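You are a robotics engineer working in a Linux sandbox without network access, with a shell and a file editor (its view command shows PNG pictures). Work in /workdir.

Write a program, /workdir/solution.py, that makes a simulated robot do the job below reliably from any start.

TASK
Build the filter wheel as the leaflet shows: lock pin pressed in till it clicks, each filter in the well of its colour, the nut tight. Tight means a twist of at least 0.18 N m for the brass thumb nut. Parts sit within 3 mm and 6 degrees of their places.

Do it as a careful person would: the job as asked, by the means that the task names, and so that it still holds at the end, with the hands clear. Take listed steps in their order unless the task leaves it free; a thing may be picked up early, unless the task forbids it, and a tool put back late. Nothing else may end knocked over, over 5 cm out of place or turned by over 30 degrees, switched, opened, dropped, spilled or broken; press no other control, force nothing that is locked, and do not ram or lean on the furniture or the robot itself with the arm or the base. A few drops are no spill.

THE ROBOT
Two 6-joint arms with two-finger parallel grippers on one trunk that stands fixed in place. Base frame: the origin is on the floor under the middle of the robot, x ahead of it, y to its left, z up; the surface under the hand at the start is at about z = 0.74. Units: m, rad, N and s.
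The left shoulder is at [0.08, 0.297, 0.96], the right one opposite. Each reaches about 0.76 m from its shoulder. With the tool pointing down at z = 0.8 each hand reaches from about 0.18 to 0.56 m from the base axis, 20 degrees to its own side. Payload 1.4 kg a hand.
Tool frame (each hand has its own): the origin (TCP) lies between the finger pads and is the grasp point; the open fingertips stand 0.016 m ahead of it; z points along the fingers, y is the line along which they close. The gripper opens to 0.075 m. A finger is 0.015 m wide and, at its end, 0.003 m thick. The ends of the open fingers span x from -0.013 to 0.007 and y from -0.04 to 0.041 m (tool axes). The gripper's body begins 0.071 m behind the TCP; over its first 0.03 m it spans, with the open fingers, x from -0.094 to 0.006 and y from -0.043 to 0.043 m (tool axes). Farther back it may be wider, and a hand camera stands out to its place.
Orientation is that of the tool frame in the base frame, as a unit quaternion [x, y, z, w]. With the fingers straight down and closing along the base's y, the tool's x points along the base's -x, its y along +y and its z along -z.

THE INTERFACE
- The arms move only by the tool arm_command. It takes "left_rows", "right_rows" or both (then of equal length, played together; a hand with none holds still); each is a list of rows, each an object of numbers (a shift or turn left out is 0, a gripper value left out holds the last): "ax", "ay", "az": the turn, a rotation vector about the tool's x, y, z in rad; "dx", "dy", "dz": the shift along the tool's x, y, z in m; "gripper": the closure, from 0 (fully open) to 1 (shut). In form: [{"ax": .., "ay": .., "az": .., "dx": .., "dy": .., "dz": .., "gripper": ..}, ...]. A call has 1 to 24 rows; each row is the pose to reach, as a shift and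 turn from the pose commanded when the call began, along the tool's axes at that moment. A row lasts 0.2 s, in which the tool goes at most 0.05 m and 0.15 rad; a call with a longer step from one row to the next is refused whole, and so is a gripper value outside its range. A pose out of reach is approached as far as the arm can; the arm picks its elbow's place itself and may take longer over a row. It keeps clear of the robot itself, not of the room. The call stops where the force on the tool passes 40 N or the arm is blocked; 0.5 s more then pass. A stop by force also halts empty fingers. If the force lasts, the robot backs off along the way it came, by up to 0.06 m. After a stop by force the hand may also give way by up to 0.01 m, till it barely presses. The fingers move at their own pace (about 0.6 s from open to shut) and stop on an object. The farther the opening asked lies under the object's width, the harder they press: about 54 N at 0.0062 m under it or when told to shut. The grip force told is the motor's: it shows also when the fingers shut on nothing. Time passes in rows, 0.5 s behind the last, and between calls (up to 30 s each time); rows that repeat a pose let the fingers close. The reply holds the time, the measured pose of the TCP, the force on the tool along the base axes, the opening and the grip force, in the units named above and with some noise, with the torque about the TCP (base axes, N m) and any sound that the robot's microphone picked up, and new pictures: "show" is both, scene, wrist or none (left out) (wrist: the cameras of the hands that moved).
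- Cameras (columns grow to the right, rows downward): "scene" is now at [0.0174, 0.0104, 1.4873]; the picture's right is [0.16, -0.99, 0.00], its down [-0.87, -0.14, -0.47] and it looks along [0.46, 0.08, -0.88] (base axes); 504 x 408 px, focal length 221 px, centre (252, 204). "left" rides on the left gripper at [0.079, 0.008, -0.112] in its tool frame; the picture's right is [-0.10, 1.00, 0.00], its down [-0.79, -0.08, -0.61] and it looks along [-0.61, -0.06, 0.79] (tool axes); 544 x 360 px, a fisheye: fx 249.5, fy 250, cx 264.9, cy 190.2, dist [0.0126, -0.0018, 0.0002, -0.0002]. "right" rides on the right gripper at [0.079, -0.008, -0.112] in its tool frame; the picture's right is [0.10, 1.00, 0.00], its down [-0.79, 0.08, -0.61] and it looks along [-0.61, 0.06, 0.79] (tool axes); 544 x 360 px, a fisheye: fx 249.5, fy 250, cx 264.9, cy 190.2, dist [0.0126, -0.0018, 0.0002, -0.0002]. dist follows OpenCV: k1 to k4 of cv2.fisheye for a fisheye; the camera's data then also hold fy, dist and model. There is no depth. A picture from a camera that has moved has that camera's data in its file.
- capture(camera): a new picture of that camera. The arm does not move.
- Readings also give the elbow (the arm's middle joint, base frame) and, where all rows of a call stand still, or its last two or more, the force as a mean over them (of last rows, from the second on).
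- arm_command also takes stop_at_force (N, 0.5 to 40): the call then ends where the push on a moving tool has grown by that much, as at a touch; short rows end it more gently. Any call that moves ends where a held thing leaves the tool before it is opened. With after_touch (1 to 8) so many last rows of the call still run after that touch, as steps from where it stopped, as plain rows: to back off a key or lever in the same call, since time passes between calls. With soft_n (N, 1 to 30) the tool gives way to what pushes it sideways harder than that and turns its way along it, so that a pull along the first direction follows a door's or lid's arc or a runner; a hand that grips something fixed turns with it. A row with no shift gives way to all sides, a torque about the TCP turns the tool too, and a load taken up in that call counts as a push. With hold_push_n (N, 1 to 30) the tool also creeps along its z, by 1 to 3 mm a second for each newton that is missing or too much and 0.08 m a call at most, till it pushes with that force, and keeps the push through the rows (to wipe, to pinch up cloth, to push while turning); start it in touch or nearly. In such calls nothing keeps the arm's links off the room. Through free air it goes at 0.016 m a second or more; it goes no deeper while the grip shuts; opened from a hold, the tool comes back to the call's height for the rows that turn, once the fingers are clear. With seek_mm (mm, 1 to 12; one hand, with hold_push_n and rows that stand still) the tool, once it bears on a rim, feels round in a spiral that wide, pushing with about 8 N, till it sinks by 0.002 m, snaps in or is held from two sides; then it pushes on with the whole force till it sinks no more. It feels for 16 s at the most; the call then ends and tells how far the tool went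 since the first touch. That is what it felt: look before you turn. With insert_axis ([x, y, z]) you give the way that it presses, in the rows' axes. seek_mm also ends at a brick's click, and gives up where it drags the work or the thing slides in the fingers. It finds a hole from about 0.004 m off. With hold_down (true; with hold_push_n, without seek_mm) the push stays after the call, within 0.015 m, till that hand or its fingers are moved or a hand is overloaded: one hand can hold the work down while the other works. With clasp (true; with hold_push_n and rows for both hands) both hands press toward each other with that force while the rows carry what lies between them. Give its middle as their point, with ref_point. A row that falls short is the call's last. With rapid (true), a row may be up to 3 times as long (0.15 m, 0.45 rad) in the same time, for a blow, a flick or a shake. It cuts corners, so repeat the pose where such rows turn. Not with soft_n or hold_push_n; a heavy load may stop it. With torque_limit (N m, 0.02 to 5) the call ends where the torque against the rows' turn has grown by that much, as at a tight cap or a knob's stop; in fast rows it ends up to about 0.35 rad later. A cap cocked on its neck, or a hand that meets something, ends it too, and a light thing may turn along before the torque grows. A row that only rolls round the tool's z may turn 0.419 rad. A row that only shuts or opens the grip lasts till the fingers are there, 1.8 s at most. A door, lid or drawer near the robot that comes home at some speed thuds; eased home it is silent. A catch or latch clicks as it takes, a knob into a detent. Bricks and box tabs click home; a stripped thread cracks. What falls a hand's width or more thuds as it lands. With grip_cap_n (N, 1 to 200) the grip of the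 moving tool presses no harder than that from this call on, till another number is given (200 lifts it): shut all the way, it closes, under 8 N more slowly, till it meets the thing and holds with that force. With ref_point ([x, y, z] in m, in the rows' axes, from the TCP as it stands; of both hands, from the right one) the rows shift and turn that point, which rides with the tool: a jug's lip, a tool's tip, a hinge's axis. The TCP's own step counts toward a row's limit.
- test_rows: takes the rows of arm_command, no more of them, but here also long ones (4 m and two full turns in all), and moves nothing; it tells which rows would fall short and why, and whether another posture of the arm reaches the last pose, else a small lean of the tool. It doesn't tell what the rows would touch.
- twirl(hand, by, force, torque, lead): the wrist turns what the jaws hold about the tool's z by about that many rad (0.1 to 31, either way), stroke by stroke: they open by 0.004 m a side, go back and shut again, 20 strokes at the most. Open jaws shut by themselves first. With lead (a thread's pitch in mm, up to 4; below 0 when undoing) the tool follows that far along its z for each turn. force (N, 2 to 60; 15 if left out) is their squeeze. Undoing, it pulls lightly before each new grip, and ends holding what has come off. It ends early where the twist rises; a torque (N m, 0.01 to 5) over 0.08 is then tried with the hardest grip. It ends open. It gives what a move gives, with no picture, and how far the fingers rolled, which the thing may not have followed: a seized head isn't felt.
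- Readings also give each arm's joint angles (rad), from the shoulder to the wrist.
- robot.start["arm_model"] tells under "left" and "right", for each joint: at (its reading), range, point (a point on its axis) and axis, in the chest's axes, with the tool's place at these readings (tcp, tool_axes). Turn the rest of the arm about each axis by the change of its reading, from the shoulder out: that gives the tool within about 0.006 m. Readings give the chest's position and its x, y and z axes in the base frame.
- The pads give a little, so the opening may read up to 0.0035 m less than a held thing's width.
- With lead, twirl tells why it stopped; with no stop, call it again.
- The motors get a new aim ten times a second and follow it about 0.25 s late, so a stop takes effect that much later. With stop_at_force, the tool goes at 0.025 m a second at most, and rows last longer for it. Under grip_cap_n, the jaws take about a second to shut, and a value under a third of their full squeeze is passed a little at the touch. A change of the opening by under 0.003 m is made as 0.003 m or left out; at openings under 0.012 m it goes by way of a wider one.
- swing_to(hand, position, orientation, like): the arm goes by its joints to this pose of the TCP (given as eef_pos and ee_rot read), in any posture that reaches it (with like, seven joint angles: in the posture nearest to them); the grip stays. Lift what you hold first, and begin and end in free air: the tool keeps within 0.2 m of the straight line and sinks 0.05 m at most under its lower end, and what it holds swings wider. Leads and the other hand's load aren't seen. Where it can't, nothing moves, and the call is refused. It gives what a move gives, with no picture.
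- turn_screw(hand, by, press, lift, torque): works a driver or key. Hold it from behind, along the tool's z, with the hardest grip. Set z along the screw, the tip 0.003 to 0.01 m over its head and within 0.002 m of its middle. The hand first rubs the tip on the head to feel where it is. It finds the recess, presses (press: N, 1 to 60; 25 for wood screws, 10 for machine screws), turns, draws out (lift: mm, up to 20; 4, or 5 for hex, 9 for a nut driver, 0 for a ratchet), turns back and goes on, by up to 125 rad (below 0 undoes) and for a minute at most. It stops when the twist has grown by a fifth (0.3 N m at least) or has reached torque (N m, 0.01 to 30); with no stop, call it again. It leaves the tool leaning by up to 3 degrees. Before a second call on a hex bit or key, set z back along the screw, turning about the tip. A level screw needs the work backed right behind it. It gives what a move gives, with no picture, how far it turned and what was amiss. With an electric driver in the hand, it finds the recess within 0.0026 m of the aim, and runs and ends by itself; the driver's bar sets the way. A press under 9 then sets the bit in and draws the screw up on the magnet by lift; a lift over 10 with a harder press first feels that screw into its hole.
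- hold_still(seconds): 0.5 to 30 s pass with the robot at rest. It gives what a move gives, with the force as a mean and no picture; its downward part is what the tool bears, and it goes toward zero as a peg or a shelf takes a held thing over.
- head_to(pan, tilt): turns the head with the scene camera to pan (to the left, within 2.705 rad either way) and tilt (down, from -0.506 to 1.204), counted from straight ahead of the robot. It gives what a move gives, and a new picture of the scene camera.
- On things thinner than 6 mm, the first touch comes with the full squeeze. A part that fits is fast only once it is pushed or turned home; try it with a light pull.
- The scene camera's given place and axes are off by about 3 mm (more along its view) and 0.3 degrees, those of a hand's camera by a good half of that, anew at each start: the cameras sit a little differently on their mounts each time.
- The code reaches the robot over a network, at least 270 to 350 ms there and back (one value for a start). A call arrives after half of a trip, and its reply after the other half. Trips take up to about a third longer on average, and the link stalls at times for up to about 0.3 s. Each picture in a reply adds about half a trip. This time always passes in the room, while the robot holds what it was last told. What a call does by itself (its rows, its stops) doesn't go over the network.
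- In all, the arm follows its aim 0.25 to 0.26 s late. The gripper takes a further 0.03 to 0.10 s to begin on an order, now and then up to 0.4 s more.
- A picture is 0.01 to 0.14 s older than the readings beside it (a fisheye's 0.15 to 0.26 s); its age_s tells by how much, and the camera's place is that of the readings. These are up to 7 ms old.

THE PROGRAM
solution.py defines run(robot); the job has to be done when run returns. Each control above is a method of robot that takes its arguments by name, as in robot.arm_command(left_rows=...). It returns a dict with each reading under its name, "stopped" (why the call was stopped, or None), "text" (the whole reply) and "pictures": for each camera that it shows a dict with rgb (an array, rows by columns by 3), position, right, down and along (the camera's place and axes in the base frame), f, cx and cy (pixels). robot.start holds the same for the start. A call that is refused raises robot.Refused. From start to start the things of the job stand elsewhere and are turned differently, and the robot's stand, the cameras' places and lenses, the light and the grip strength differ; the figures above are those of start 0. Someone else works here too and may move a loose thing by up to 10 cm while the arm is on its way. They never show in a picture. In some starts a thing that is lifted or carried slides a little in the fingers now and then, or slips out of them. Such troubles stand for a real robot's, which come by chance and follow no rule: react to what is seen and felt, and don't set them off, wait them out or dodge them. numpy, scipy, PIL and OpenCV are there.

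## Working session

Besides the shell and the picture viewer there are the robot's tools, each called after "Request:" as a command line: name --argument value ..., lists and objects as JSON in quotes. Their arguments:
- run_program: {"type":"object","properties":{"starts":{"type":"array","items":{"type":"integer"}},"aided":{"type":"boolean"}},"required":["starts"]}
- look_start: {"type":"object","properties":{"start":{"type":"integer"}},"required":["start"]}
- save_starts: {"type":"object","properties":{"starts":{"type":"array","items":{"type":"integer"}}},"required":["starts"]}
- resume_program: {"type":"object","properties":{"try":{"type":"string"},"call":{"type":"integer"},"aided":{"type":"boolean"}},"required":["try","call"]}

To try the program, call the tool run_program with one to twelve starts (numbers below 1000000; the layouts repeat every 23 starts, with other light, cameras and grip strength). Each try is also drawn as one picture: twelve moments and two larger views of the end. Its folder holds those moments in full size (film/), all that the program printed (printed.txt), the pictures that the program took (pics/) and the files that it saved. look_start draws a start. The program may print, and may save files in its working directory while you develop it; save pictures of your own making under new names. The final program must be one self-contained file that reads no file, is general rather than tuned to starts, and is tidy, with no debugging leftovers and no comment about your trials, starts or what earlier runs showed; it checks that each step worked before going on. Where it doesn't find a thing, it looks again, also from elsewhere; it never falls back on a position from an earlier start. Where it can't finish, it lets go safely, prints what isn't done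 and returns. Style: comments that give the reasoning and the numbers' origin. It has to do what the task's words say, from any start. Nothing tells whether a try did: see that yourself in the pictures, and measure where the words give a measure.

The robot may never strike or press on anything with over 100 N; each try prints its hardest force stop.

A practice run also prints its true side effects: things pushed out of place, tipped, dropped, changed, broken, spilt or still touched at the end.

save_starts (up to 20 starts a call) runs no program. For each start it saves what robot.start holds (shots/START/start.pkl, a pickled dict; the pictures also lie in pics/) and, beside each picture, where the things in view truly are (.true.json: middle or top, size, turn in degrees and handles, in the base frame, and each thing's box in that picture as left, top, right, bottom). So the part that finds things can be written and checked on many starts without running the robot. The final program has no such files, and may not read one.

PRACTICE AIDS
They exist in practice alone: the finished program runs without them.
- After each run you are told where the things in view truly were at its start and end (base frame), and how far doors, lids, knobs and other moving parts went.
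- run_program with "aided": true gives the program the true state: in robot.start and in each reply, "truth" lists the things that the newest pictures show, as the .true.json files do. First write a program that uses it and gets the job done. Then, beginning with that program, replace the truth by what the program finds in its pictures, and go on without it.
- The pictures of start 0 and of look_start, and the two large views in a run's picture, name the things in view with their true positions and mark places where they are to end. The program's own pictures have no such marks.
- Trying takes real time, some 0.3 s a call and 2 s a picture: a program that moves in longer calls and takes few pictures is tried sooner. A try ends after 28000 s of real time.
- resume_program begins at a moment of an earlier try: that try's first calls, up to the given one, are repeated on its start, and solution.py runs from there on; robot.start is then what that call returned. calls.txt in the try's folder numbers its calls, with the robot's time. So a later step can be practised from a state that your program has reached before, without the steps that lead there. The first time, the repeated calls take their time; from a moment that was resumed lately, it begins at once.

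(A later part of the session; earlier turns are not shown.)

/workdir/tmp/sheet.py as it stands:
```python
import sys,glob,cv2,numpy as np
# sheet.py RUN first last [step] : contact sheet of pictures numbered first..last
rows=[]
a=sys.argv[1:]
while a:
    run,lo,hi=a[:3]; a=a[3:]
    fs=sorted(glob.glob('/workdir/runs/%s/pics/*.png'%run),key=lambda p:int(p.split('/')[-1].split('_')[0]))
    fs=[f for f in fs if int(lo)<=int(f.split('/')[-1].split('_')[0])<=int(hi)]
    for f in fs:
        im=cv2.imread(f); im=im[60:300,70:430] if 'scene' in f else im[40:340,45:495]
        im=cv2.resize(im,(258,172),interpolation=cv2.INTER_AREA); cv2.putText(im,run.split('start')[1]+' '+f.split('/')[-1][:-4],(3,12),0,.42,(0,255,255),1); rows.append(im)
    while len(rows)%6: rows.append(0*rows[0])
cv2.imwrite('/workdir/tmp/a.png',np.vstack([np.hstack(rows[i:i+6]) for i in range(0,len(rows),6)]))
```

View /workdir/tmp/a.png

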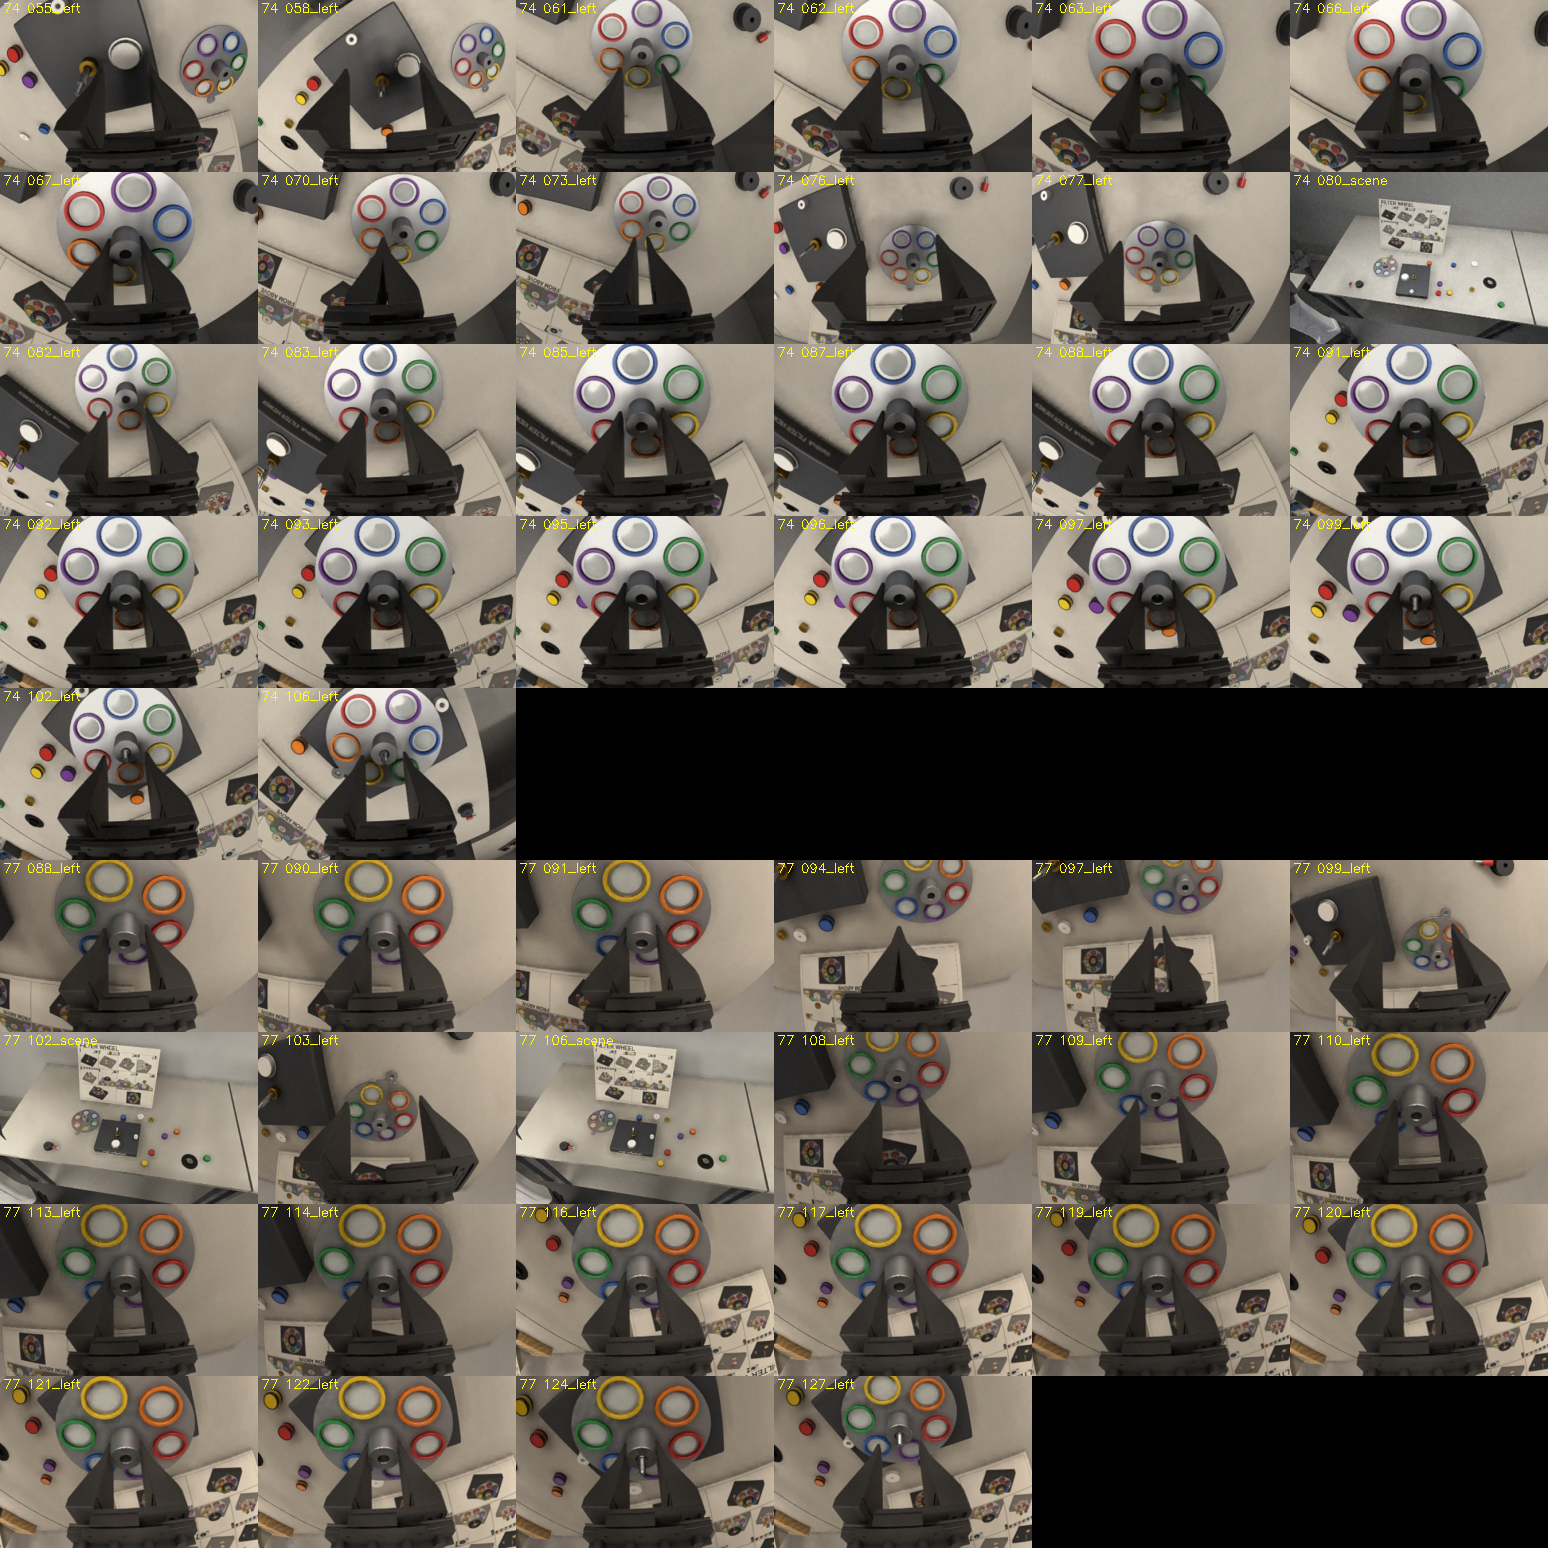

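Request:
run_program --starts '[82,83,84,86,87,88,89,90,91]'

```text
start 82: the program ran to its end; ended at 1366 s after 408 calls; force stops 0; side effects: none; picture: runs/050_start82/film.png
truly, at the start (base frame, m): filter viewer lamp middle [0.433, 0.238, 0.792], turned 178.0 degrees; opal diffuser middle [0.552, 0.382, 0.746], turned -94.0 degrees; brass collar middle [0.396, 0.371, 0.747], turned 0.0 degrees; filter turret middle [0.622, 0.509, 0.757], turned -180.0 degrees; red filter cell middle [0.4, -0.045, 0.748], turned -134.0 degrees; orange filter cell middle [0.506, -0.183, 0.748], turned -3.0 degrees; yellow filter cell middle [0.364, -0.191, 0.748], turned 178.0 degrees; green filter cell middle [0.538, -0.078, 0.748], turned 138.0 degrees; blue filter cell middle [0.326, 0.086, 0.748], turned 26.0 degrees; purple filter cell middle [0.715, -0.12, 0.748], turned -114.0 degrees; keeper ring middle [0.424, 0.067, 0.747], turned 101.0 degrees; thick washer middle [0.598, 0.148, 0.745], turned -89.0 degrees; brass thumb nut middle [0.359, -0.119, 0.747], turned 160.0 degrees; lock pin middle [0.355, 0.615, 0.747], turned 112.0 degrees; pin holder middle [0.375, 0.525, 0.75], turned -90.0 degrees
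truly, at the end (base frame, m): filter viewer lamp middle [0.433, 0.238, 0.792], turned 178.0 degrees; filter turret middle [0.425, 0.238, 0.809], turned 177.0 degrees; red filter cell middle [0.437, 0.289, 0.804], turned -174.0 degrees; orange filter cell middle [0.391, 0.265, 0.804], turned 103.0 degrees; yellow filter cell middle [0.389, 0.213, 0.804], turned -101.0 degrees; green filter cell middle [0.432, 0.185, 0.804], turned -172.0 degrees; blue filter cell middle [0.479, 0.209, 0.804], turned 55.0 degrees; purple filter cell middle [0.481, 0.261, 0.804], turned -22.0 degrees; keeper ring middle [0.435, 0.237, 0.819], turned 120.0 degrees; thick washer middle [0.435, 0.237, 0.832], turned -83.0 degrees; brass thumb nut middle [0.435, 0.238, 0.844], turned 83.0 degrees; lock pin middle [0.347, 0.241, 0.798], turned -90.0 degrees; pin holder middle [0.375, 0.525, 0.75], turned -90.0 degrees
Setback: the collar is not where it was
The pin has clicked, under a push of 19 N.
The nut is tight: the wrist reads 0.46 N m.
The filter wheel is built.

start 83: the program ran to its end; ended at 1400 s after 370 calls; force stops 0; side effects: none; picture: runs/050_start83/film.png
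truly, at the start (base frame, m): filter viewer lamp middle [0.51, -0.012, 0.792], turned -90.0 degrees; opal diffuser middle [0.438, 0.138, 0.746], turned 25.0 degrees; brass collar middle [0.52, 0.453, 0.747], turned 11.0 degrees; filter turret middle [0.582, 0.254, 0.757], turned 69.0 degrees; red filter cell middle [0.581, -0.202, 0.748], turned 17.0 degrees; orange filter cell middle [0.638, -0.063, 0.748], turned 95.0 degrees; yellow filter cell middle [0.522, -0.241, 0.748], turned 42.0 degrees; green filter cell middle [0.607, -0.34, 0.748], turned -158.0 degrees; blue filter cell middle [0.671, -0.001, 0.748], turned -174.0 degrees; purple filter cell middle [0.38, -0.087, 0.748], turned -174.0 degrees; keeper ring middle [0.416, -0.232, 0.747], turned -94.0 degrees; thick washer middle [0.382, -0.324, 0.745], turned 46.0 degrees; brass thumb nut middle [0.548, -0.316, 0.747], turned 57.0 degrees; lock pin middle [0.446, 0.434, 0.747], turned -130.0 degrees; pin holder middle [0.425, 0.325, 0.75], turned -90.0 degrees
truly, at the end (base frame, m): filter viewer lamp middle [0.51, -0.012, 0.792], turned -90.0 degrees; filter turret middle [0.509, -0.02, 0.809], turned -90.0 degrees; red filter cell middle [0.581, -0.202, 0.748], turned 17.0 degrees; orange filter cell middle [0.637, -0.063, 0.748], turned 95.0 degrees; yellow filter cell middle [0.522, -0.241, 0.748], turned 42.0 degrees; green filter cell middle [0.607, -0.34, 0.748], turned -158.0 degrees; blue filter cell middle [0.672, 0.021, 0.748], turned -41.0 degrees; purple filter cell middle [0.484, 0.035, 0.804], turned -154.0 degrees; keeper ring middle [0.416, -0.232, 0.747], turned -94.0 degrees; thick washer middle [0.382, -0.324, 0.745], turned 46.0 degrees; brass thumb nut middle [0.548,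 -0.316, 0.747], turned 57.0 degrees; lock pin middle [0.51, -0.098, 0.798], turned -67.0 degrees; pin holder middle [0.425, 0.325, 0.75], turned -90.0 degrees
The pin has clicked, under a push of 29 N.
Setback: the blue is not where it was
Setback: the blue lies where no hand gets at it
Setback: the blue lies where no hand gets at it
Setback: the blue lies where no hand gets at it
Setback: the blue lies where no hand gets at it
Setback: the blue lies where no hand gets at it
Setback: the blue is nowhere to be seen
Setback: the blue does not come between the fingers
Setback: the blue is nowhere to be seen
Stopped: the blue is nowhere to be seen. Not done: blue, green, yellow, orange, red, keeper, washer, nut

start 84: the program ran to its end; ended at 1593 s after 485 calls; force stops 0; side effects: none; picture: runs/050_start84/film.png
truly, at the start (base frame, m): filter viewer lamp middle [0.535, 0.016, 0.792], turned -107.0 degrees; opal diffuser middle [0.383, 0.02, 0.746], turned 169.0 degrees; brass collar middle [0.503, 0.187, 0.747], turned 154.0 degrees; filter turret middle [0.614, 0.354, 0.757], turned 6.0 degrees; red filter cell middle [0.574, -0.225, 0.748], turned 44.0 degrees; orange filter cell middle [0.74, -0.255, 0.748], turned 146.0 degrees; yellow filter cell middle [0.471, -0.152, 0.748], turned -106.0 degrees; green filter cell middle [0.371, -0.411, 0.748], turned 172.0 degrees; blue filter cell middle [0.683, -0.285, 0.748], turned -2.0 degrees; purple filter cell middle [0.556, -0.167, 0.748], turned -81.0 degrees; keeper ring middle [0.463, -0.422, 0.747], turned -90.0 degrees; thick washer middle [0.578, -0.329, 0.745], turned -147.0 degrees; brass thumb nut middle [0.446, -0.212, 0.747], turned -90.0 degrees; lock pin middle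 [0.424, 0.234, 0.747], turned -145.0 degrees; pin holder middle [0.425, 0.325, 0.75], turned -90.0 degrees
truly, at the end (base frame, m): filter viewer lamp middle [0.535, 0.016, 0.792], turned -107.0 degrees; filter turret middle [0.532, 0.008, 0.809], turned -107.0 degrees; red filter cell middle [0.486, 0.033, 0.804], turned 73.0 degrees; orange filter cell middle [0.497, -0.018, 0.804], turned 167.0 degrees; yellow filter cell middle [0.547, -0.033, 0.804], turned -95.0 degrees; green filter cell middle [0.585, 0.003, 0.804], turned 152.0 degrees; blue filter cell middle [0.574, 0.053, 0.804], turned 37.0 degrees; purple filter cell middle [0.524, 0.069, 0.804], turned -71.0 degrees; keeper ring middle [0.535, 0.018, 0.819], turned -40.0 degrees; thick washer middle [0.536, 0.018, 0.832], turned 28.0 degrees; brass thumb nut middle [0.536, 0.018, 0.844], turned -61.0 degrees; pin holder middle [0.425, 0.325, 0.75], turned -90.0 degrees
Setback: that is the washer, not the diffuser
Setback: the pin is not where it was
The pin has clicked, under a push of 19 N.
The nut is tight: the wrist reads 0.65 N m.
The filter wheel is built.

start 86: the program ran to its end; ended at 1380 s after 408 calls; force stops 0; side effects: none; picture: runs/050_start86/film.png
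truly, at the start (base frame, m): filter viewer lamp middle [0.46, 0.138, 0.792], turned -90.0 degrees; opal diffuser middle [0.325, 0.168, 0.746], turned 162.0 degrees; brass collar middle [0.462, 0.348, 0.747], turned -28.0 degrees; filter turret middle [0.638, 0.487, 0.757], turned 53.0 degrees; red filter cell middle [0.558, -0.025, 0.748], turned 165.0 degrees; orange filter cell middle [0.63, 0.024, 0.748], turned 98.0 degrees; yellow filter cell middle [0.391, -0.167, 0.748], turned -90.0 degrees; green filter cell middle [0.607, 0.132, 0.748], turned 99.0 degrees; blue filter cell middle [0.619, -0.114, 0.748], turned -50.0 degrees; purple filter cell middle [0.332, 0.052, 0.748], turned 34.0 degrees; keeper ring middle [0.42, -0.088, 0.747], turned -15.0 degrees; thick washer middle [0.477, -0.304, 0.745], turned 168.0 degrees; brass thumb nut middle [0.441, -0.21, 0.747], turned 101.0 degrees; lock pin middle [0.41, 0.276, 0.747], turned -155.0 degrees; pin holder middle [0.375, 0.475, 0.75], turned -90.0 degrees
truly, at the end (base frame, m): filter viewer lamp middle [0.46, 0.138, 0.792], turned -90.0 degrees; filter turret middle [0.46, 0.13, 0.809], turned -90.0 degrees; red filter cell middle [0.408, 0.14, 0.804], turned -174.0 degrees; orange filter cell middle [0.434, 0.095, 0.804], turned 117.0 degrees; yellow filter cell middle [0.486, 0.095, 0.804], turned -60.0 degrees; green filter cell middle [0.512, 0.141, 0.804], turned 129.0 degrees; blue filter cell middle [0.486, 0.186, 0.804], turned -20.0 degrees; purple filter cell middle [0.433, 0.185, 0.804], turned 125.0 degrees; keeper ring middle [0.46, 0.14, 0.819], turned 15.0 degrees; thick washer middle [0.46, 0.14, 0.832], turned -134.0 degrees; brass thumb nut middle [0.46, 0.14, 0.844], turned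 100.0 degrees; pin holder middle [0.375, 0.475, 0.75], turned -90.0 degrees
The pin has clicked, under a push of 19 N.
The nut is tight: the wrist reads 0.44 N m.
The filter wheel is built.

start 87: the program ran to its end; ended at 1348 s after 401 calls; force stops 0; side effects: none; picture: runs/050_start87/film.png
truly, at the start (base frame, m): filter viewer lamp middle [0.458, 0.172, 0.792], turned 92.0 degrees; opal diffuser middle [0.325, 0.168, 0.746], turned 156.0 degrees; brass collar middle [0.323, 0.453, 0.747], turned 87.0 degrees; filter turret middle [0.513, 0.457, 0.757], turned 3.0 degrees; red filter cell middle [0.384, -0.189, 0.748], turned -59.0 degrees; orange filter cell middle [0.324, -0.218, 0.748], turned -66.0 degrees; yellow filter cell middle [0.522, -0.238, 0.748], turned -15.0 degrees; green filter cell middle [0.434, -0.252, 0.748], turned 159.0 degrees; blue filter cell middle [0.369, 0.029, 0.748], turned 178.0 degrees; purple filter cell middle [0.592, -0.089, 0.748], turned -160.0 degrees; keeper ring middle [0.433, -0.052, 0.747], turned -3.0 degrees; thick washer middle [0.606, 0.243, 0.745], turned -37.0 degrees; brass thumb nut middle [0.572, -0.155, 0.747], turned -65.0 degrees; lock pin middle [0.497, 0.334, 0.747], turned 7.0 degrees
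truly, at the end (base frame, m): filter viewer lamp middle [0.458, 0.172, 0.792], turned 92.0 degrees; filter turret middle [0.458, 0.18, 0.809], turned 92.0 degrees; red filter cell middle [0.511, 0.171, 0.804], turned -18.0 degrees; orange filter cell middle [0.482, 0.216, 0.804], turned -17.0 degrees; yellow filter cell middle [0.43, 0.214, 0.804], turned 25.0 degrees; green filter cell middle [0.406, 0.168, 0.804], turned -120.0 degrees; blue filter cell middle [0.434, 0.124, 0.804], turned -171.0 degrees; purple filter cell middle [0.486, 0.126, 0.804], turned -129.0 degrees; keeper ring middle [0.458, 0.169, 0.819], turned 57.0 degrees; thick washer middle [0.458, 0.17, 0.832], turned -17.0 degrees; brass thumb nut middle [0.458, 0.17, 0.844], turned -43.0 degrees; lock pin middle [0.455, 0.258, 0.798], turned 91.0 degrees; pin holder middle [0.375, 0.525, 0.75], turned -90.0 degrees
Setback: the collar does not go down
The pin has clicked, under a push of 24 N.
The nut is tight: the wrist reads 0.43 N m.
The filter wheel is built.

start 88: the program ran to its end; ended at 1334 s after 387 calls; force stops 0; side effects: none; picture: runs/050_start88/film.png
truly, at the start (base frame, m): filter viewer lamp middle [0.505, 0.154, 0.792], turned -89.0 degrees; opal diffuser middle [0.339, 0.282, 0.746], turned 162.0 degrees; brass collar middle [0.385, 0.345, 0.747], turned 146.0 degrees; filter turret middle [0.541, 0.389, 0.757], turned -69.0 degrees; red filter cell middle [0.558, -0.039, 0.748], turned -50.0 degrees; orange filter cell middle [0.428, -0.257, 0.748], turned -152.0 degrees; yellow filter cell middle [0.501, -0.133, 0.748], turned 119.0 degrees; green filter cell middle [0.337, 0.124, 0.748], turned 13.0 degrees; blue filter cell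 middle [0.359, -0.241, 0.748], turned 128.0 degrees; purple filter cell middle [0.349, -0.133, 0.748], turned -28.0 degrees; keeper ring middle [0.445, -0.028, 0.747], turned -140.0 degrees; thick washer middle [0.503, -0.194, 0.745], turned -177.0 degrees; brass thumb nut middle [0.335, 0.0, 0.747], turned 30.0 degrees; lock pin middle [0.365, 0.418, 0.747], turned -12.0 degrees; pin holder middle [0.375, 0.475, 0.75], turned -90.0 degrees
truly, at the end (base frame, m): filter viewer lamp middle [0.505, 0.154, 0.792], turned -89.0 degrees; filter turret middle [0.505, 0.146, 0.809], turned -89.0 degrees; red filter cell middle [0.453, 0.156, 0.804], turned -50.0 degrees; orange filter cell middle [0.478, 0.111, 0.804], turned -83.0 degrees; yellow filter cell middle [0.53, 0.112, 0.804], turned 130.0 degrees; green filter cell middle [0.556, 0.157, 0.804], turned 22.0 degrees; blue filter cell middle [0.53, 0.202, 0.804], turned 177.0 degrees; purple filter cell middle [0.478, 0.201, 0.804], turned 22.0 degrees; keeper ring middle [0.505, 0.157, 0.819], turned -120.0 degrees; thick washer middle [0.504, 0.157, 0.832], turned -148.0 degrees; brass thumb nut middle [0.505, 0.156, 0.844], turned 47.0 degrees; pin holder middle [0.375, 0.475, 0.75], turned -90.0 degrees
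The pin has clicked, under a push of 24 N.
The nut is tight: the wrist reads 0.40 N m.
The filter wheel is built.

start 89: the program ran to its end; ended at 546 s after 150 calls; force stops 0; side effects: turret pin is still touched; picture: runs/050_start89/film.png
truly, at the start (base frame, m): filter viewer lamp middle [0.483, 0.118, 0.792], turned -89.0 degrees; opal diffuser middle [0.387, 0.366, 0.746], turned -90.0 degrees; brass collar middle [0.423, 0.312, 0.747], turned -40.0 degrees; filter turret middle [0.549, 0.417, 0.757], turned 81.0 degrees; red filter cell middle [0.549, -0.097, 0.748], turned -12.0 degrees; orange filter cell middle [0.615, 0.148, 0.748], turned -70.0 degrees; yellow filter cell middle [0.484, -0.214, 0.748], turned -150.0 degrees; green filter cell middle [0.55, -0.165, 0.748], turned -154.0 degrees; blue filter cell middle [0.426, -0.293, 0.748], turned -115.0 degrees; purple filter cell middle [0.458, -0.106, 0.748], turned 104.0 degrees; keeper ring middle [0.377, -0.055, 0.747], turned 101.0 degrees; thick washer middle [0.388, -0.203, 0.745], turned -132.0 degrees; brass thumb nut middle [0.339, 0.044, 0.747], turned 57.0 degrees; pin holder middle [0.375, 0.475, 0.75], turned -90.0 degrees
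truly, at the end (base frame, m): filter viewer lamp middle [0.483, 0.118, 0.792], turned -89.0 degrees; filter turret middle [0.482, 0.109, 0.809], turned -95.0 degrees; red filter cell middle [0.549, -0.097, 0.748], turned -12.0 degrees; orange filter cell middle [0.615, 0.148, 0.748], turned -70.0 degrees; yellow filter cell middle [0.484, -0.214, 0.748], turned -150.0 degrees; green filter cell middle [0.55, -0.165, 0.748], turned -154.0 degrees; blue filter cell middle [0.426, -0.293, 0.748], turned -115.0 degrees; purple filter cell middle [0.458, -0.106, 0.748], turned 104.0 degrees; keeper ring middle [0.377, -0.055, 0.747], turned 101.0 degrees; thick washer middle [0.388, -0.203, 0.745], turned -132.0 degrees; brass thumb nut middle [0.339, 0.044, 0.747], turned 57.0 degrees; lock pin middle [0.411, 0.109, 1.266], turned -148.0 degrees
Setback: the tab has been pushed off the socket
Setback: there is no place to put the pin down
Setback: there is no place to put the pin down
Setback: there is no place to put the pin down
Setback: there is no place to put the pin down
Setback: there is no place to put the pin down
Setback: there is no place to put the pin down
Setback: there is no place to put the pin down
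Setback: there is no place to put the pin down
Setback: there is no place to put the pin down
Setback: there is no place to put the pin down
Setback: there is no place to put the pin down
Setback: there is no place to put the pin down
Setback: there is no place to put the pin down
Setback: there is no place to put the pin down
Setback: there is no place to put the pin down
Setback: there is no place to put the pin down
Setback: there is no place to put the pin down
Setback: there is no place to put the pin down
Setback: there is no place to put the pin down
Setback: there is no place to put the pin down
Stopped: there is no place to put the pin down. Not done: pin, purple, blue, green, yellow, orange, red, keeper, washer, nut

start 90: the program ran to its end; ended at 1448 s after 422 calls; force stops 0; side effects: none; picture: runs/050_start90/film.png
truly, at the start (base frame, m): filter viewer lamp middle [0.48, 0.141, 0.792], turned 176.0 degrees; opal diffuser middle [0.527, 0.559, 0.746], turned 43.0 degrees; brass collar middle [0.397, 0.301, 0.747], turned -78.0 degrees; filter turret middle [0.556, 0.372, 0.757], turned 20.0 degrees; red filter cell middle [0.424, -0.119, 0.748], turned -103.0 degrees; orange filter cell middle [0.73, -0.16, 0.748], turned 14.0 degrees; yellow filter cell middle [0.642, -0.009, 0.748], turned -73.0 degrees; green filter cell middle [0.648, -0.1, 0.748], turned 9.0 degrees; blue filter cell middle [0.381, -0.187, 0.748], turned -34.0 degrees; purple filter cell middle [0.572, -0.042, 0.748], turned -160.0 degrees; keeper ring middle [0.451, -0.026, 0.747], turned 11.0 degrees; thick washer middle [0.576, -0.286, 0.745], turned 143.0 degrees; brass thumb nut middle [0.517, -0.178, 0.747], turned 126.0 degrees; lock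 pin middle [0.398, 0.39, 0.747], turned 166.0 degrees; pin holder middle [0.425, 0.475, 0.75], turned -90.0 degrees
truly, at the end (base frame, m): filter viewer lamp middle [0.48, 0.141, 0.792], turned 176.0 degrees; filter turret middle [0.471, 0.142, 0.809], turned 177.0 degrees; red filter cell middle [0.484, 0.193, 0.804], turned -63.0 degrees; orange filter cell middle [0.438, 0.17, 0.804], turned 54.0 degrees; yellow filter cell middle [0.435, 0.118, 0.804], turned -54.0 degrees; green filter cell middle [0.479, 0.09, 0.804], turned 29.0 degrees; blue filter cell middle [0.525, 0.113, 0.804], turned 6.0 degrees; purple filter cell middle [0.528, 0.165, 0.804], turned -147.0 degrees; keeper ring middle [0.481, 0.142, 0.819], turned 31.0 degrees; thick washer middle [0.481, 0.141, 0.832], turned -171.0 degrees; brass thumb nut middle [0.482, 0.141, 0.844], turned 144.0 degrees; lock pin middle [0.394, 0.147, 0.798], turned -117.0 degrees; pin holder middle [0.425, 0.475, 0.75], turned -90.0 degrees
Setback: the pin is not where it was
The pin has clicked, under a push of 19 N.
The nut is tight: the wrist reads 0.40 N m.
The filter wheel is built.

start 91: the program ran to its end; ended at 1330 s after 386 calls; force stops 0; side effects: none; picture: runs/050_start91/film.png
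truly, at the start (base frame, m): filter viewer lamp middle [0.459, 0.075, 0.792], turned 152.0 degrees; opal diffuser middle [0.285, 0.299, 0.746], turned 70.0 degrees; brass collar middle [0.463, 0.558, 0.747], turned -38.0 degrees; filter turret middle [0.448, 0.355, 0.757], turned 13.0 degrees; red filter cell middle [0.338, -0.241, 0.748], turned -79.0 degrees; orange filter cell middle [0.388, -0.339, 0.748], turned -53.0 degrees; yellow filter cell middle [0.442, -0.124, 0.748], turned -69.0 degrees; green filter cell middle [0.278, -0.217, 0.748], turned -113.0 degrees; blue filter cell middle [0.525, -0.118, 0.748], turned -1.0 degrees; purple filter cell middle [0.486, -0.194, 0.748], turned 50.0 degrees; keeper ring middle [0.325, -0.106, 0.747], turned -89.0 degrees; thick washer middle [0.277, 0.196, 0.745], turned -160.0 degrees; brass thumb nut middle [0.676, -0.03, 0.747], turned 139.0 degrees; lock pin middle [0.257, 0.355, 0.747], turned -150.0 degrees; pin holder middle [0.325, 0.475, 0.75], turned -90.0 degrees
truly, at the end (base frame, m): filter viewer lamp middle [0.459, 0.075, 0.792], turned 152.0 degrees; filter turret middle [0.452, 0.079, 0.809], turned 152.0 degrees; red filter cell middle [0.485, 0.12, 0.804], turned -40.0 degrees; orange filter cell middle [0.433, 0.119, 0.804], turned -44.0 degrees; yellow filter cell middle [0.409, 0.072, 0.804], turned -49.0 degrees; green filter cell middle [0.436, 0.029, 0.804], turned 8.0 degrees; blue filter cell middle [0.488, 0.03, 0.804], turned 21.0 degrees; purple filter cell middle [0.512, 0.076, 0.804], turned 80.0 degrees; keeper ring middle [0.461, 0.074, 0.819], turned -59.0 degrees; thick washer middle [0.461, 0.074, 0.832], turned 91.0 degrees; brass thumb nut middle [0.461, 0.074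, 0.844], turned 136.0 degrees; lock pin middle [0.383, 0.116, 0.798], turned 103.0 degrees; pin holder middle [0.325, 0.475, 0.75], turned -90.0 degrees
The pin has clicked, under a push of 19 N.
The nut is tight: the wrist reads 0.39 N m.
The filter wheel is built.
```

```bash
cd /workdir && cat src/e_plan.py && ls runs/050_start83/pics | grep png | tail -130 | tr '\n' ' '
```

```text
# ---------------------------------------------------------------- choosing a grip
#
# Every part is round, and the jaws close across its axis. So a part keeps its slant to the
# fingers while it is carried: to tilt it, the hand leans differently at the two ends of the way.

PLAY = 5 * MM       # between each open finger and the part
TIPS = np.array([[6.6, 0, 16.8], [-6.9, 0, 13.8]]) * MM     # the corners of a finger's end
# Over the bare table the gripper's rack allows about -38 degrees, and the camera 50.
LEANS = np.array([-46, -43, -40, -37, -34, -30, -25, -12, 0, 10, 20, 30, 40, 44, 47, 50, 53, 56, 60]) * DEG
YAWS = np.arange(-180, 180, 10) * DEG

# A way for a part to rest: the middle of its gripped length, its tilt for a hand with one of these
# yaws, how far below that middle the fingers may go, how hard it may have to be pushed there, from
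# how high it has to come down, and by how much an open finger may brush a neighbour.
Rest = namedtuple('Rest', 'middle tilt yaws depth push lift brush', defaults=[0, 0.04, 0])
Leg = namedtuple('Leg', 'merit arm hold start start_yaw end end_yaw')
# The tool's axes, where from the middle of a part's top the fingertip presses, and its way from there.
Slide = namedtuple('Slide', 'arm R touch shift')


def rests(name, middle, axis):
    """The ways to describe a part with this axis: a tilted one can be taken from either end."""
    tilt = np.arccos(np.clip(axis[2], -1, 1))
    if np.sin(tilt) < 0.2:
        ways = [(np.pi * (axis[2] < 0), YAWS)]
    else:
        ways = [(tilt, [heading(-axis)]), (-tilt, [heading(axis)])]
    depth = underside(name, ways[0][0]) - (max(GRIPS[name].clear, 1.5 * MM) if tilt < 1 else 1.5 * MM)
    return [Rest(middle, tilt, yaws, depth) for tilt, yaws in ways]


def hold_for(name, slant, *ends):
    """The part's middle and axis in the tool's axes, where the pads overlap it most."""
    R, grip = attitude(0, slant), GRIPS[name]
    ahead, up = np.meshgrid(np.arange(-25, 25, 0.5), np.arange(-25, 25, 0.5))
    places = np.c_[ahead.ravel(), 0 * up.ravel(), up.ravel()] * MM
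    for end in ends:
        vertical = rot(end.tilt * EY) @ EZ
        places = places[places @ vertical + np.min(TIPS @ R.T @ vertical) > -end.depth - 1e-6]
    touch = np.outer(np.linspace(-0.5, 0.5, 9), (grip.high - grip.low) * EZ)
    x, _, z = np.moveaxis((touch - places[:, None]) @ R / MM, 2, 0)
    inside = np.minimum.reduce([6.6 - x, 15 + 0.217 * x - 0.976 * z, 14.4 + 0.745 * x - 0.667 * z, (z + 20) / 2])
    return -places[np.argmax(np.tanh(inside / 4).sum(1))] @ R, EZ @ R


def tool_pose(hold, middle, axis, yaw):
    """The pose in which a tool with this yaw has its part at this middle, with this axis."""
    def triad(first, across):
        normal = unit(np.cross(first, across))
        return np.array([first, normal, np.cross(first, normal)])

    R = triad(axis, polar(1, yaw + np.pi / 2)).T @ triad(hold[1], EY)
    return middle - R @ hold[0], R


class Planner:
    """Finds the next leg of a part's way to its seat."""

    GOOD = 1.2      # merit of a leg with some room and some reach to spare at both ends

    def __init__(self, arms, part):
        self.arms, self.part, self.world = arms, part, arms[0].world
        width = GRIPS[part.name].width
        self.spheres, self.holds, self.stances = hull(width + 2 * PLAY), {}, {}
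        # The spindle is thin enough to pass between those spheres, so it is tested the other way round.
        self.fingers = hand_shape(width)[:4] + hand_shape(width + 2 * PLAY)[:4]
        heights = np.arange(44, 105, 6) * MM
        self.spindle = np.array([self.world.parts['lamp'].point(height * EZ) for height in heights])
        self.girth = np.where(heights < 88 * MM, 5, 3) * MM

    def merit(self, arm, hold, rest, yaw):
        """How well an arm can stand at the part, push on it and rise from it; 0 if it cannot."""
        chain, spheres = arm.chain, self.spheres
        p, R = tool_pose(hold, rest.middle, axis_of(yaw, rest.tilt), yaw)
        q, margin = arm.hand.joints_for(p, R)
        if margin < 0.02:
            return 0
        margin = min(margin, arm.hand.joints_for(p + rest.lift * EZ, R)[1])
        failures = arm.shunned(p, R)
        room = min(self.world.clearance(p, R, spheres, self.part) + rest.brush * (1 - failures / 2),
                   *(np.min(solid.gap((self.spindle - p) @ R) - self.girth) for solid in self.fingers))
        if rest.push:
            aim = arm.pushing(q, -rest.push * EZ)
            place, axes = chain.forward(aim)[:2]
            margin = min(margin, *(aim - chain.low), *(chain.high - aim))
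            room = min(room, *(TRUNK.gap(place + spheres[:, :3] @ axes.T) - spheres[:, 3] + 15 * MM))
        if margin < 0.02 or room <= 0:
            return 0
        off = abs(wrap(yaw - heading(rest.middle - chain.shoulder)))
        merit = 0.6 * np.sqrt(min(margin / 0.4, 1)) + np.sqrt(min(room / (7 * MM), 1)) - 0.1 * off
        return max(merit, 0.01) * 0.6 ** failures

    def stance(self, arm, hold, rest):
        """(merit, yaw) of the best way to stand at a rest, or None."""
        key = arm.side, *hold[0], *hold[1], *rest.middle, rest.tilt, rest.brush, *rest.yaws
        if key not in self.stances:
            self.stances[key] = max((self.merit(arm, hold, rest, yaw), yaw) for yaw in rest.yaws)
        return self.stances[key] if self.stances[key][0] else None

    def leg(self, starts, ends, upright=0.5):
        """The best way to carry the part in one grip, or None. Each rad of lean costs so much merit."""
        options = []
        for arm, start, end, lean in itertools.product(self.arms, starts, ends, LEANS):
            last = wrap(lean - start.tilt + end.tilt)
            if LEANS[0] - 1e-6 < last < LEANS[-1] + 1e-6:
                key = lean, start.tilt, end.tilt, start.depth, end.depth
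                if key not in self.holds:
                    self.holds[key] = hold_for(self.part.name, lean - start.tilt, start, end)
                hold = self.holds[key]
                here = self.stance(arm, hold, start)
                there = here and self.stance(arm, hold, end)
                if there:
                    merit = here[0] + there[0] - upright * (abs(lean) + abs(last))
                    options.append(Leg(merit, arm, hold, start, here[1], end, there[1]))
        return max(options, key=lambda leg: leg.merit, default=None)

    def sweep(self, rest):
        """For turning a seated part: arm, hold, and the widest range of yaw that a hand can cover."""
        options = []
        for arm, lean in itertools.product(self.arms, np.arange(0, 41, 10) * DEG):
            hold = hold_for(self.part.name, lean, rest)
            yaws = heading(rest.middle - arm.chain.shoulder) + np.arange(-120, 121, 5) * DEG
            for good, run in itertools.groupby(yaws, lambda yaw: self.merit(arm, hold, rest, yaw) > 0.7):
                run = list(run)
                if good and len(run) > 4:
                    options.append((run[-1] - run[0] - 2 * lean, arm, hold, run[0], run[-1]))
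        if not options:
            raise Trouble('no hand can turn the ' + self.part.name)
        return max(options, key=lambda option: option[0])[1:]

    def spots(self, near):
        """Free places on the table, those that both arms reach with ease first."""
        span = max(solid.radius for solid in self.part.solids)
        edge, top = self.world.parts['floor'].pose()[0][0], self.world.table.pose()[0][2]
        grid = np.array([(x, y, top + 5 * MM) for x in np.arange(edge + span + 0.03, 0.6, 0.02)
                         for y in np.arange(-0.3, 0.55, 0.02)])
        room = np.array([self.world.room(point[None], self.part)[0] for point in grid]) - span
        cost = 0.3 * np.linalg.norm(grid - near, axis=1) + grid[:, 0] - 4 * np.minimum(room, 0.045)
        chosen = []
        for point in grid[room > 0.022][np.argsort(cost[room > 0.022])]:
            if all(np.linalg.norm(point - old) > 0.06 for old in chosen):
                chosen.append(point)
                yield point - 5 * MM * EZ

    def route(self, seat, brush=0.0):
        """The first leg toward the seat: right there if it can be, else to a spot on the table
        where the other arm or another grip can take over."""
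        name, axis = self.part.name, self.part.pose()[1][:, 2]
        starts = [rest._replace(brush=brush) for rest in rests(name, self.part.point(waist(name)), axis)]
        direct = self.leg(starts, [seat])
        if direct and direct.merit > self.GOOD:
            return direct
        axes = [] if name == 'pin' else [EZ] if axis[2] > -0.5 else [-EZ]
        if name == 'pin' or axis[2] < 0.5:
            axes += [polar(1, yaw) for yaw in YAWS[::2]]
        options = [(direct.merit + 0.3, direct)] if direct else []
        for spot in itertools.islice(self.spots((starts[0].middle + seat.middle) / 2), 12):
            for way in axes:
                stops = rests(name, spot + underside(name, np.arccos(way[2])) * EZ, way)
                first = self.leg(starts, stops)
                second = first and self.leg(stops, [seat])
                if second:
                    options.append((min(first.merit, second.merit), first))
                elif first:     # no further from there yet, but nearer the robot or more upright
                    gain = way[2] - axis[2] + 4 * (starts[0].middle[0] - spot[0])
                    options += [(gain + 0.1 * first.merit - 10, first)] if gain > 0.3 else []
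            if options and max(option[0] for option in options) > self.GOOD + 0.3:
                break
        return max(options, key=lambda option: option[0], default=(0, None))[1]

    def slide(self, seat):
        """A Slide by which a shut fingertip draws a part that no hand can grip, or None.

        Rolled so that the camera is at its side, a hand reaches 3 cm farther and clears more."""
        name, world, spheres = self.part.name, self.world, hull(0)
        middle, axis = self.part.point(waist(name)), self.part.pose()[1][:, 2]
        top, span = crown(self.part), max(solid.radius for solid in self.part.solids)
        spot = np.r_[next(self.spots(middle), middle)[:2], middle[2]]
        # The drag would tip a part that is as tall as its radius, unless the finger is behind its middle.
        behind = np.clip(GRIPS[name].high - GRIPS[name].width / 2 + 7 * MM, 0, 7 * MM) * abs(axis[2])

        def room(arm, R, at):
            p = top + at - R @ lowest(spheres, R)
            if min(arm.hand.joints_for(p + up * EZ, R)[1] for up in (0, 0.04)) < 0.02:
                return -1
            return world.clearance(p, R, spheres, self.part)

        def helps(line):
            if world.room(middle + line, self.part).min() < span + 4 * MM:
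                return False
            stops = rests(name, middle + line[-1], axis)
            leg = self.leg(stops, [seat]) or self.leg(stops, rests(name, spot, axis))
            return leg and leg.merit > self.GOOD

        # The more upright the finger, the better: beyond about 45 degrees its pad no longer touches.
        ways = []
        for arm, yaw, lean, roll in itertools.product(self.arms, (-20, 0, 20), range(15, 55, 5), range(-120, 121, 30)):
            R = attitude(heading(top - arm.chain.shoulder) + yaw * DEG, lean * DEG) @ rot(roll * DEG * EZ)
            gap = room(arm, R, 0)
            if gap > -3 * MM:
                ways.append((min(gap / MM, 5) - 0.3 * lean - 4 * arm.shunned(top, R), arm, R))
        ways = sorted(ways, key=lambda way: -way[0])[:25]
        for length, yaw in itertools.product((0.04, 0.07, 0.1, 0.14) if ways else (), YAWS[::2]):
            touch, line = -polar(behind, yaw), np.outer(np.linspace(0.2, 1, 5), polar(length, yaw))
            for _, arm, R in ways if np.cos(yaw) < 0.5 and helps(line) else ():
                if room(arm, R, touch) > -3 * MM and min(room(arm, R, at) for at in touch + line) > 2 * MM:
                    return Slide(arm, R, touch, line[-1])
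        return None


def crown(part):
    """The middle of a resting part's top."""
    tilt = np.arccos(np.clip(part.pose()[1][2, 2], -1, 1))
    return part.point(waist(part.name)) + underside(part.name, np.pi - tilt) * EZ


def lowest(spheres, R):
    """The lowest point of the fingers' ends, in the tool's axes."""
    ends = spheres[spheres[:, 2] > 13 * MM, :3]
    heights = ends @ R[2]
    return ends[heights < heights.min() + 0.5 * MM].mean(0)
108_right.png 109_right.png 111_right.png 112_right.png 114_right.png 115_right.png 118_right.png 124_left.png 128_left.png 129_left.png 130_left.png 132_left.png 133_left.png 138_left.png 139_left.png 142_left.png 143_left.png 148_left.png 154_right.png 155_right.png 156_right.png 158_right.png 159_right.png 164_right.png 165_right.png 166_right.png 167_right.png 169_right.png 172_right.png 175_right.png 177_right.png 178_right.png 180_right.png 181_right.png 182_right.png 183_right.png 185_right.png 188_right.png 195_left.png 196_left.png 197_left.png 199_left.png 200_left.png 203_left.png 204_left.png 206_left.png 209_left.png 212_left.png 213_left.png 217_left.png 220_left.png 227_right.png 228_right.png 231_right.png 234_right.png 241_left.png 242_left.png 246_left.png 249_left.png 255_right.png 256_right.png 260_right.png 263_right.png 270_left.png 271_left.png 274_left.png 277_left.png 279_left.png 282_left.png 285_left.png 288_left.png 292_scene.png 293_left.png 295_left.png 298_left.png 302_scene.png 303_left.png 305_left.png 308_left.png 312_scene.png 313_left.png 315_left.png 318_left.png 322_scene.png 323_left.png 325_left.png 328_left.png 332_scene.png 335_left.png 336_left.png 339_left.png 343_left.png 345_left.png 348_left.png 351_scene.png 352_left.png 354_left.png 356_left.png 357_left.png 358_left.png 359_left.png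 363_right.png 368_left.png 370_right.png 371_right.png 372_right.png 374_right.png 376_right.png 379_right.png 381_scene.png 384_left.png 385_left.png 386_left.png 389_left.png 391_left.png 393_scene.png 394_left.png 396_left.png 398_left.png 399_left.png 400_left.png 401_left.png 405_right.png 410_left.png 412_right.png 413_right.png 414_right.png 416_right.png 418_right.png 420_right.png 
```

```bash
cd /workdir && sed -n 40,200p src/a_geom.py; python tmp/sheet.py 050_start83 180 300
```

```text
def rotvec(R):
    return Rotation.from_matrix(R).as_rotvec()


def unit(v):
    return v / (np.linalg.norm(v, axis=-1, keepdims=True) + 1e-12)


def skew(v):
    return np.array([[0, -v[2], v[1]], [v[2], 0, -v[0]], [-v[1], v[0], 0]])


def wrap(angle):
    return (angle + np.pi) % (2 * np.pi) - np.pi


def heading(v):
    return np.arctan2(v[1], v[0])


def pitch(v):
    return np.arctan2(v[0], v[2])


def polar(radius, angle, z=0.0):
    return np.array([radius * np.cos(angle), radius * np.sin(angle), z])


def attitude(yaw, lean):
    """Tool axes for fingers that lean from the vertical toward the direction yaw.

    With a positive lean the hand's camera is on the low side."""
    return rot(yaw * EZ) @ rot(-lean * EY) @ DOWN


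class Lens:
    """Pinhole or OpenCV fisheye projection, in the camera's axes."""

    def __init__(self, picture):
        self.f = np.array([picture['f'], picture.get('fy', picture['f'])], float)
        self.centre = np.array([picture['cx'], picture['cy']], float)
        self.bend = None if picture.get('dist') is None else [*picture['dist'][::-1], 1.0]

    def project(self, points):
        if self.bend is None:
            return points[..., :2] / np.maximum(points[..., 2:], MM) * self.f + self.centre
        off = np.linalg.norm(points[..., :2], axis=-1, keepdims=True) + 1e-12
        angle = np.arctan2(off, points[..., 2:])
        return points[..., :2] * angle * np.polyval(self.bend, angle ** 2) / off * self.f + self.centre

    def rays(self, pixels):
        flat = (pixels - self.centre) / self.f
        off = np.linalg.norm(flat, axis=-1, keepdims=True) + 1e-12
        if self.bend is None:
            angle = np.arctan(off)
        else:
            angle = off
            for _ in range(3):
                angle = off / np.polyval(self.bend, angle ** 2)
        return np.concatenate([flat / off * np.sin(angle), np.cos(angle)], -1)


class Chain:
    """Kinematics of one arm, from robot.start['arm_model']."""

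    JOINTS = [0, 1, 3, 4, 5, 6]         # the third of the seven readings is no real joint
    BEND = 0.36     # with a straighter elbow its friction would read as the 40 N that stop a call
    FOLD = 2.75     # with a sharper elbow the hand may meet the upper arm
    # Measured on the arms: each joint's stiffness in N m/rad, and how far its aim must lead before
    # it breaks loose, in rad, signed so that a shake of all of them barely moves the tool.
    STIFF = np.array([40, 80, 80, 10, 10, 8])
    STICK = np.array([4, 12, -12, 8, 5, 5]) * 1e-3

    def __init__(self, start, side):
        model = start['arm_model'][side]
        origin, axes = np.array(start['chest position']), np.array(start['chest axes']).T
        self.home = np.array(model['at'])[self.JOINTS]
        self.low, self.high = np.array(model['range'])[self.JOINTS].T
        self.high[2] = self.FOLD
        self.points = np.array(model['point'])[self.JOINTS] @ axes.T + origin
        self.axes = unit(np.array(model['axis'])[self.JOINTS] @ axes.T)
        self.tcp = axes @ model['tcp'] + origin
        self.tool = Rotation.from_matrix(axes @ np.array(model['tool_axes']).T).as_matrix()
        self.shoulder = self.points[0]
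        rest = self.home.copy()
        rest[0] -= heading(np.cross(self.axes[1], EZ)) / self.axes[0, 2]
        rest[4] -= np.arcsin(self.axes[5] @ self.axes[3]) / (np.cross(self.axes[4], self.axes[5]) @ self.axes[3])
        rest[5] = 0
        p, R, J, points = self.forward(rest)
        axes = J[3:].T
        wrist = points[5] + axes[5] * (axes[5] @ (points[4] - points[5]))
        self.rest = rest, R, axes, points, wrist, R.T @ (wrist - p)

    def forward(self, q):
        """Tool place, tool axes, 6 x 6 Jacobian, and a point on each joint's axis."""
        R, shift = np.eye(3), np.zeros(3)
        axes, points = np.empty((6, 3)), np.empty((6, 3))
        for i in range(6):
            axes[i], points[i] = R @ self.axes[i], R @ self.points[i] + shift
            R = R @ rot(self.axes[i] * (q[i] - self.home[i]))
            shift = points[i] - R @ self.points[i]
        p = R @ self.tcp + shift
        return p, R @ self.tool, np.hstack([np.cross(axes, p - points), axes]).T, points

    def inverse(self, p, R, bend=BEND):
        """Joint angles, elbow up, for a tool pose, and their margin: how far they are from a stop
        in rad, or from the end of the reach in dm; negative if the pose is out of reach.

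        The arm is a base turn, three pitch joints in one plane, and a yaw and a roll joint whose
        axes meet. All is reckoned from a rest pose that has that plane along the base's x."""
        rest, tool, axes, points, wrist, in_tool = self.rest
        target = p + R @ in_tool - self.shoulder
        back = rot(-heading(target) * EZ)
        turn = back @ R @ tool.T
        roll_axis = turn @ axes[5]
        swivel = np.arcsin(np.clip(roll_axis[1] / np.cross(axes[4], axes[5])[1], -1, 1))
        dip = wrap(pitch(roll_axis) - pitch(axes[5]))
        roll = cv2.Rodrigues(rot(-swivel * axes[4]) @ rot(-dip * EY) @ turn)[0].ravel() @ axes[5]
        span = back @ target + self.shoulder - rot(dip * EY) @ (wrist - points[3]) - points[1]
        upper, fore = points[2] - points[1], points[3] - points[2]
        a, b, c = (np.hypot(v[0], v[2]) for v in (upper, fore, span))
        spare = np.sqrt(a * a + b * b + 2 * a * b * np.cos(bend)) - c
        c += min(spare, 0)
        lift, drop = np.arccos(np.clip([(a * a + c * c - b * b) / (2 * a * c),
                                        (b * b + c * c - a * a) / (2 * b * c)], -1, 1))
        first, second = pitch(span) - lift - pitch(upper), pitch(span) + drop - pitch(fore)
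        q = rest + [heading(target) * axes[0, 2], first, second - first, dip - second, swivel, roll]
        return q, min(10 * spare, np.min(q - self.low), np.min(self.high - q))

    def loads(self, q):
        """Each joint's torque from 1 kg at the elbow, at the wrist and in the hand, in N m."""
        p, R, J, points = self.forward(q)
        torque = np.zeros(6)
        for place, carriers in ((points[2], 2), (points[3], 3), (p + R @ [-0.04, 0, -0.13], 6)):
            moments = np.cross(place - points[:carriers], -9.81 * EZ)
            torque[:carriers] += np.sum(J[3:, :carriers].T * moments, axis=1)
        return torque
```

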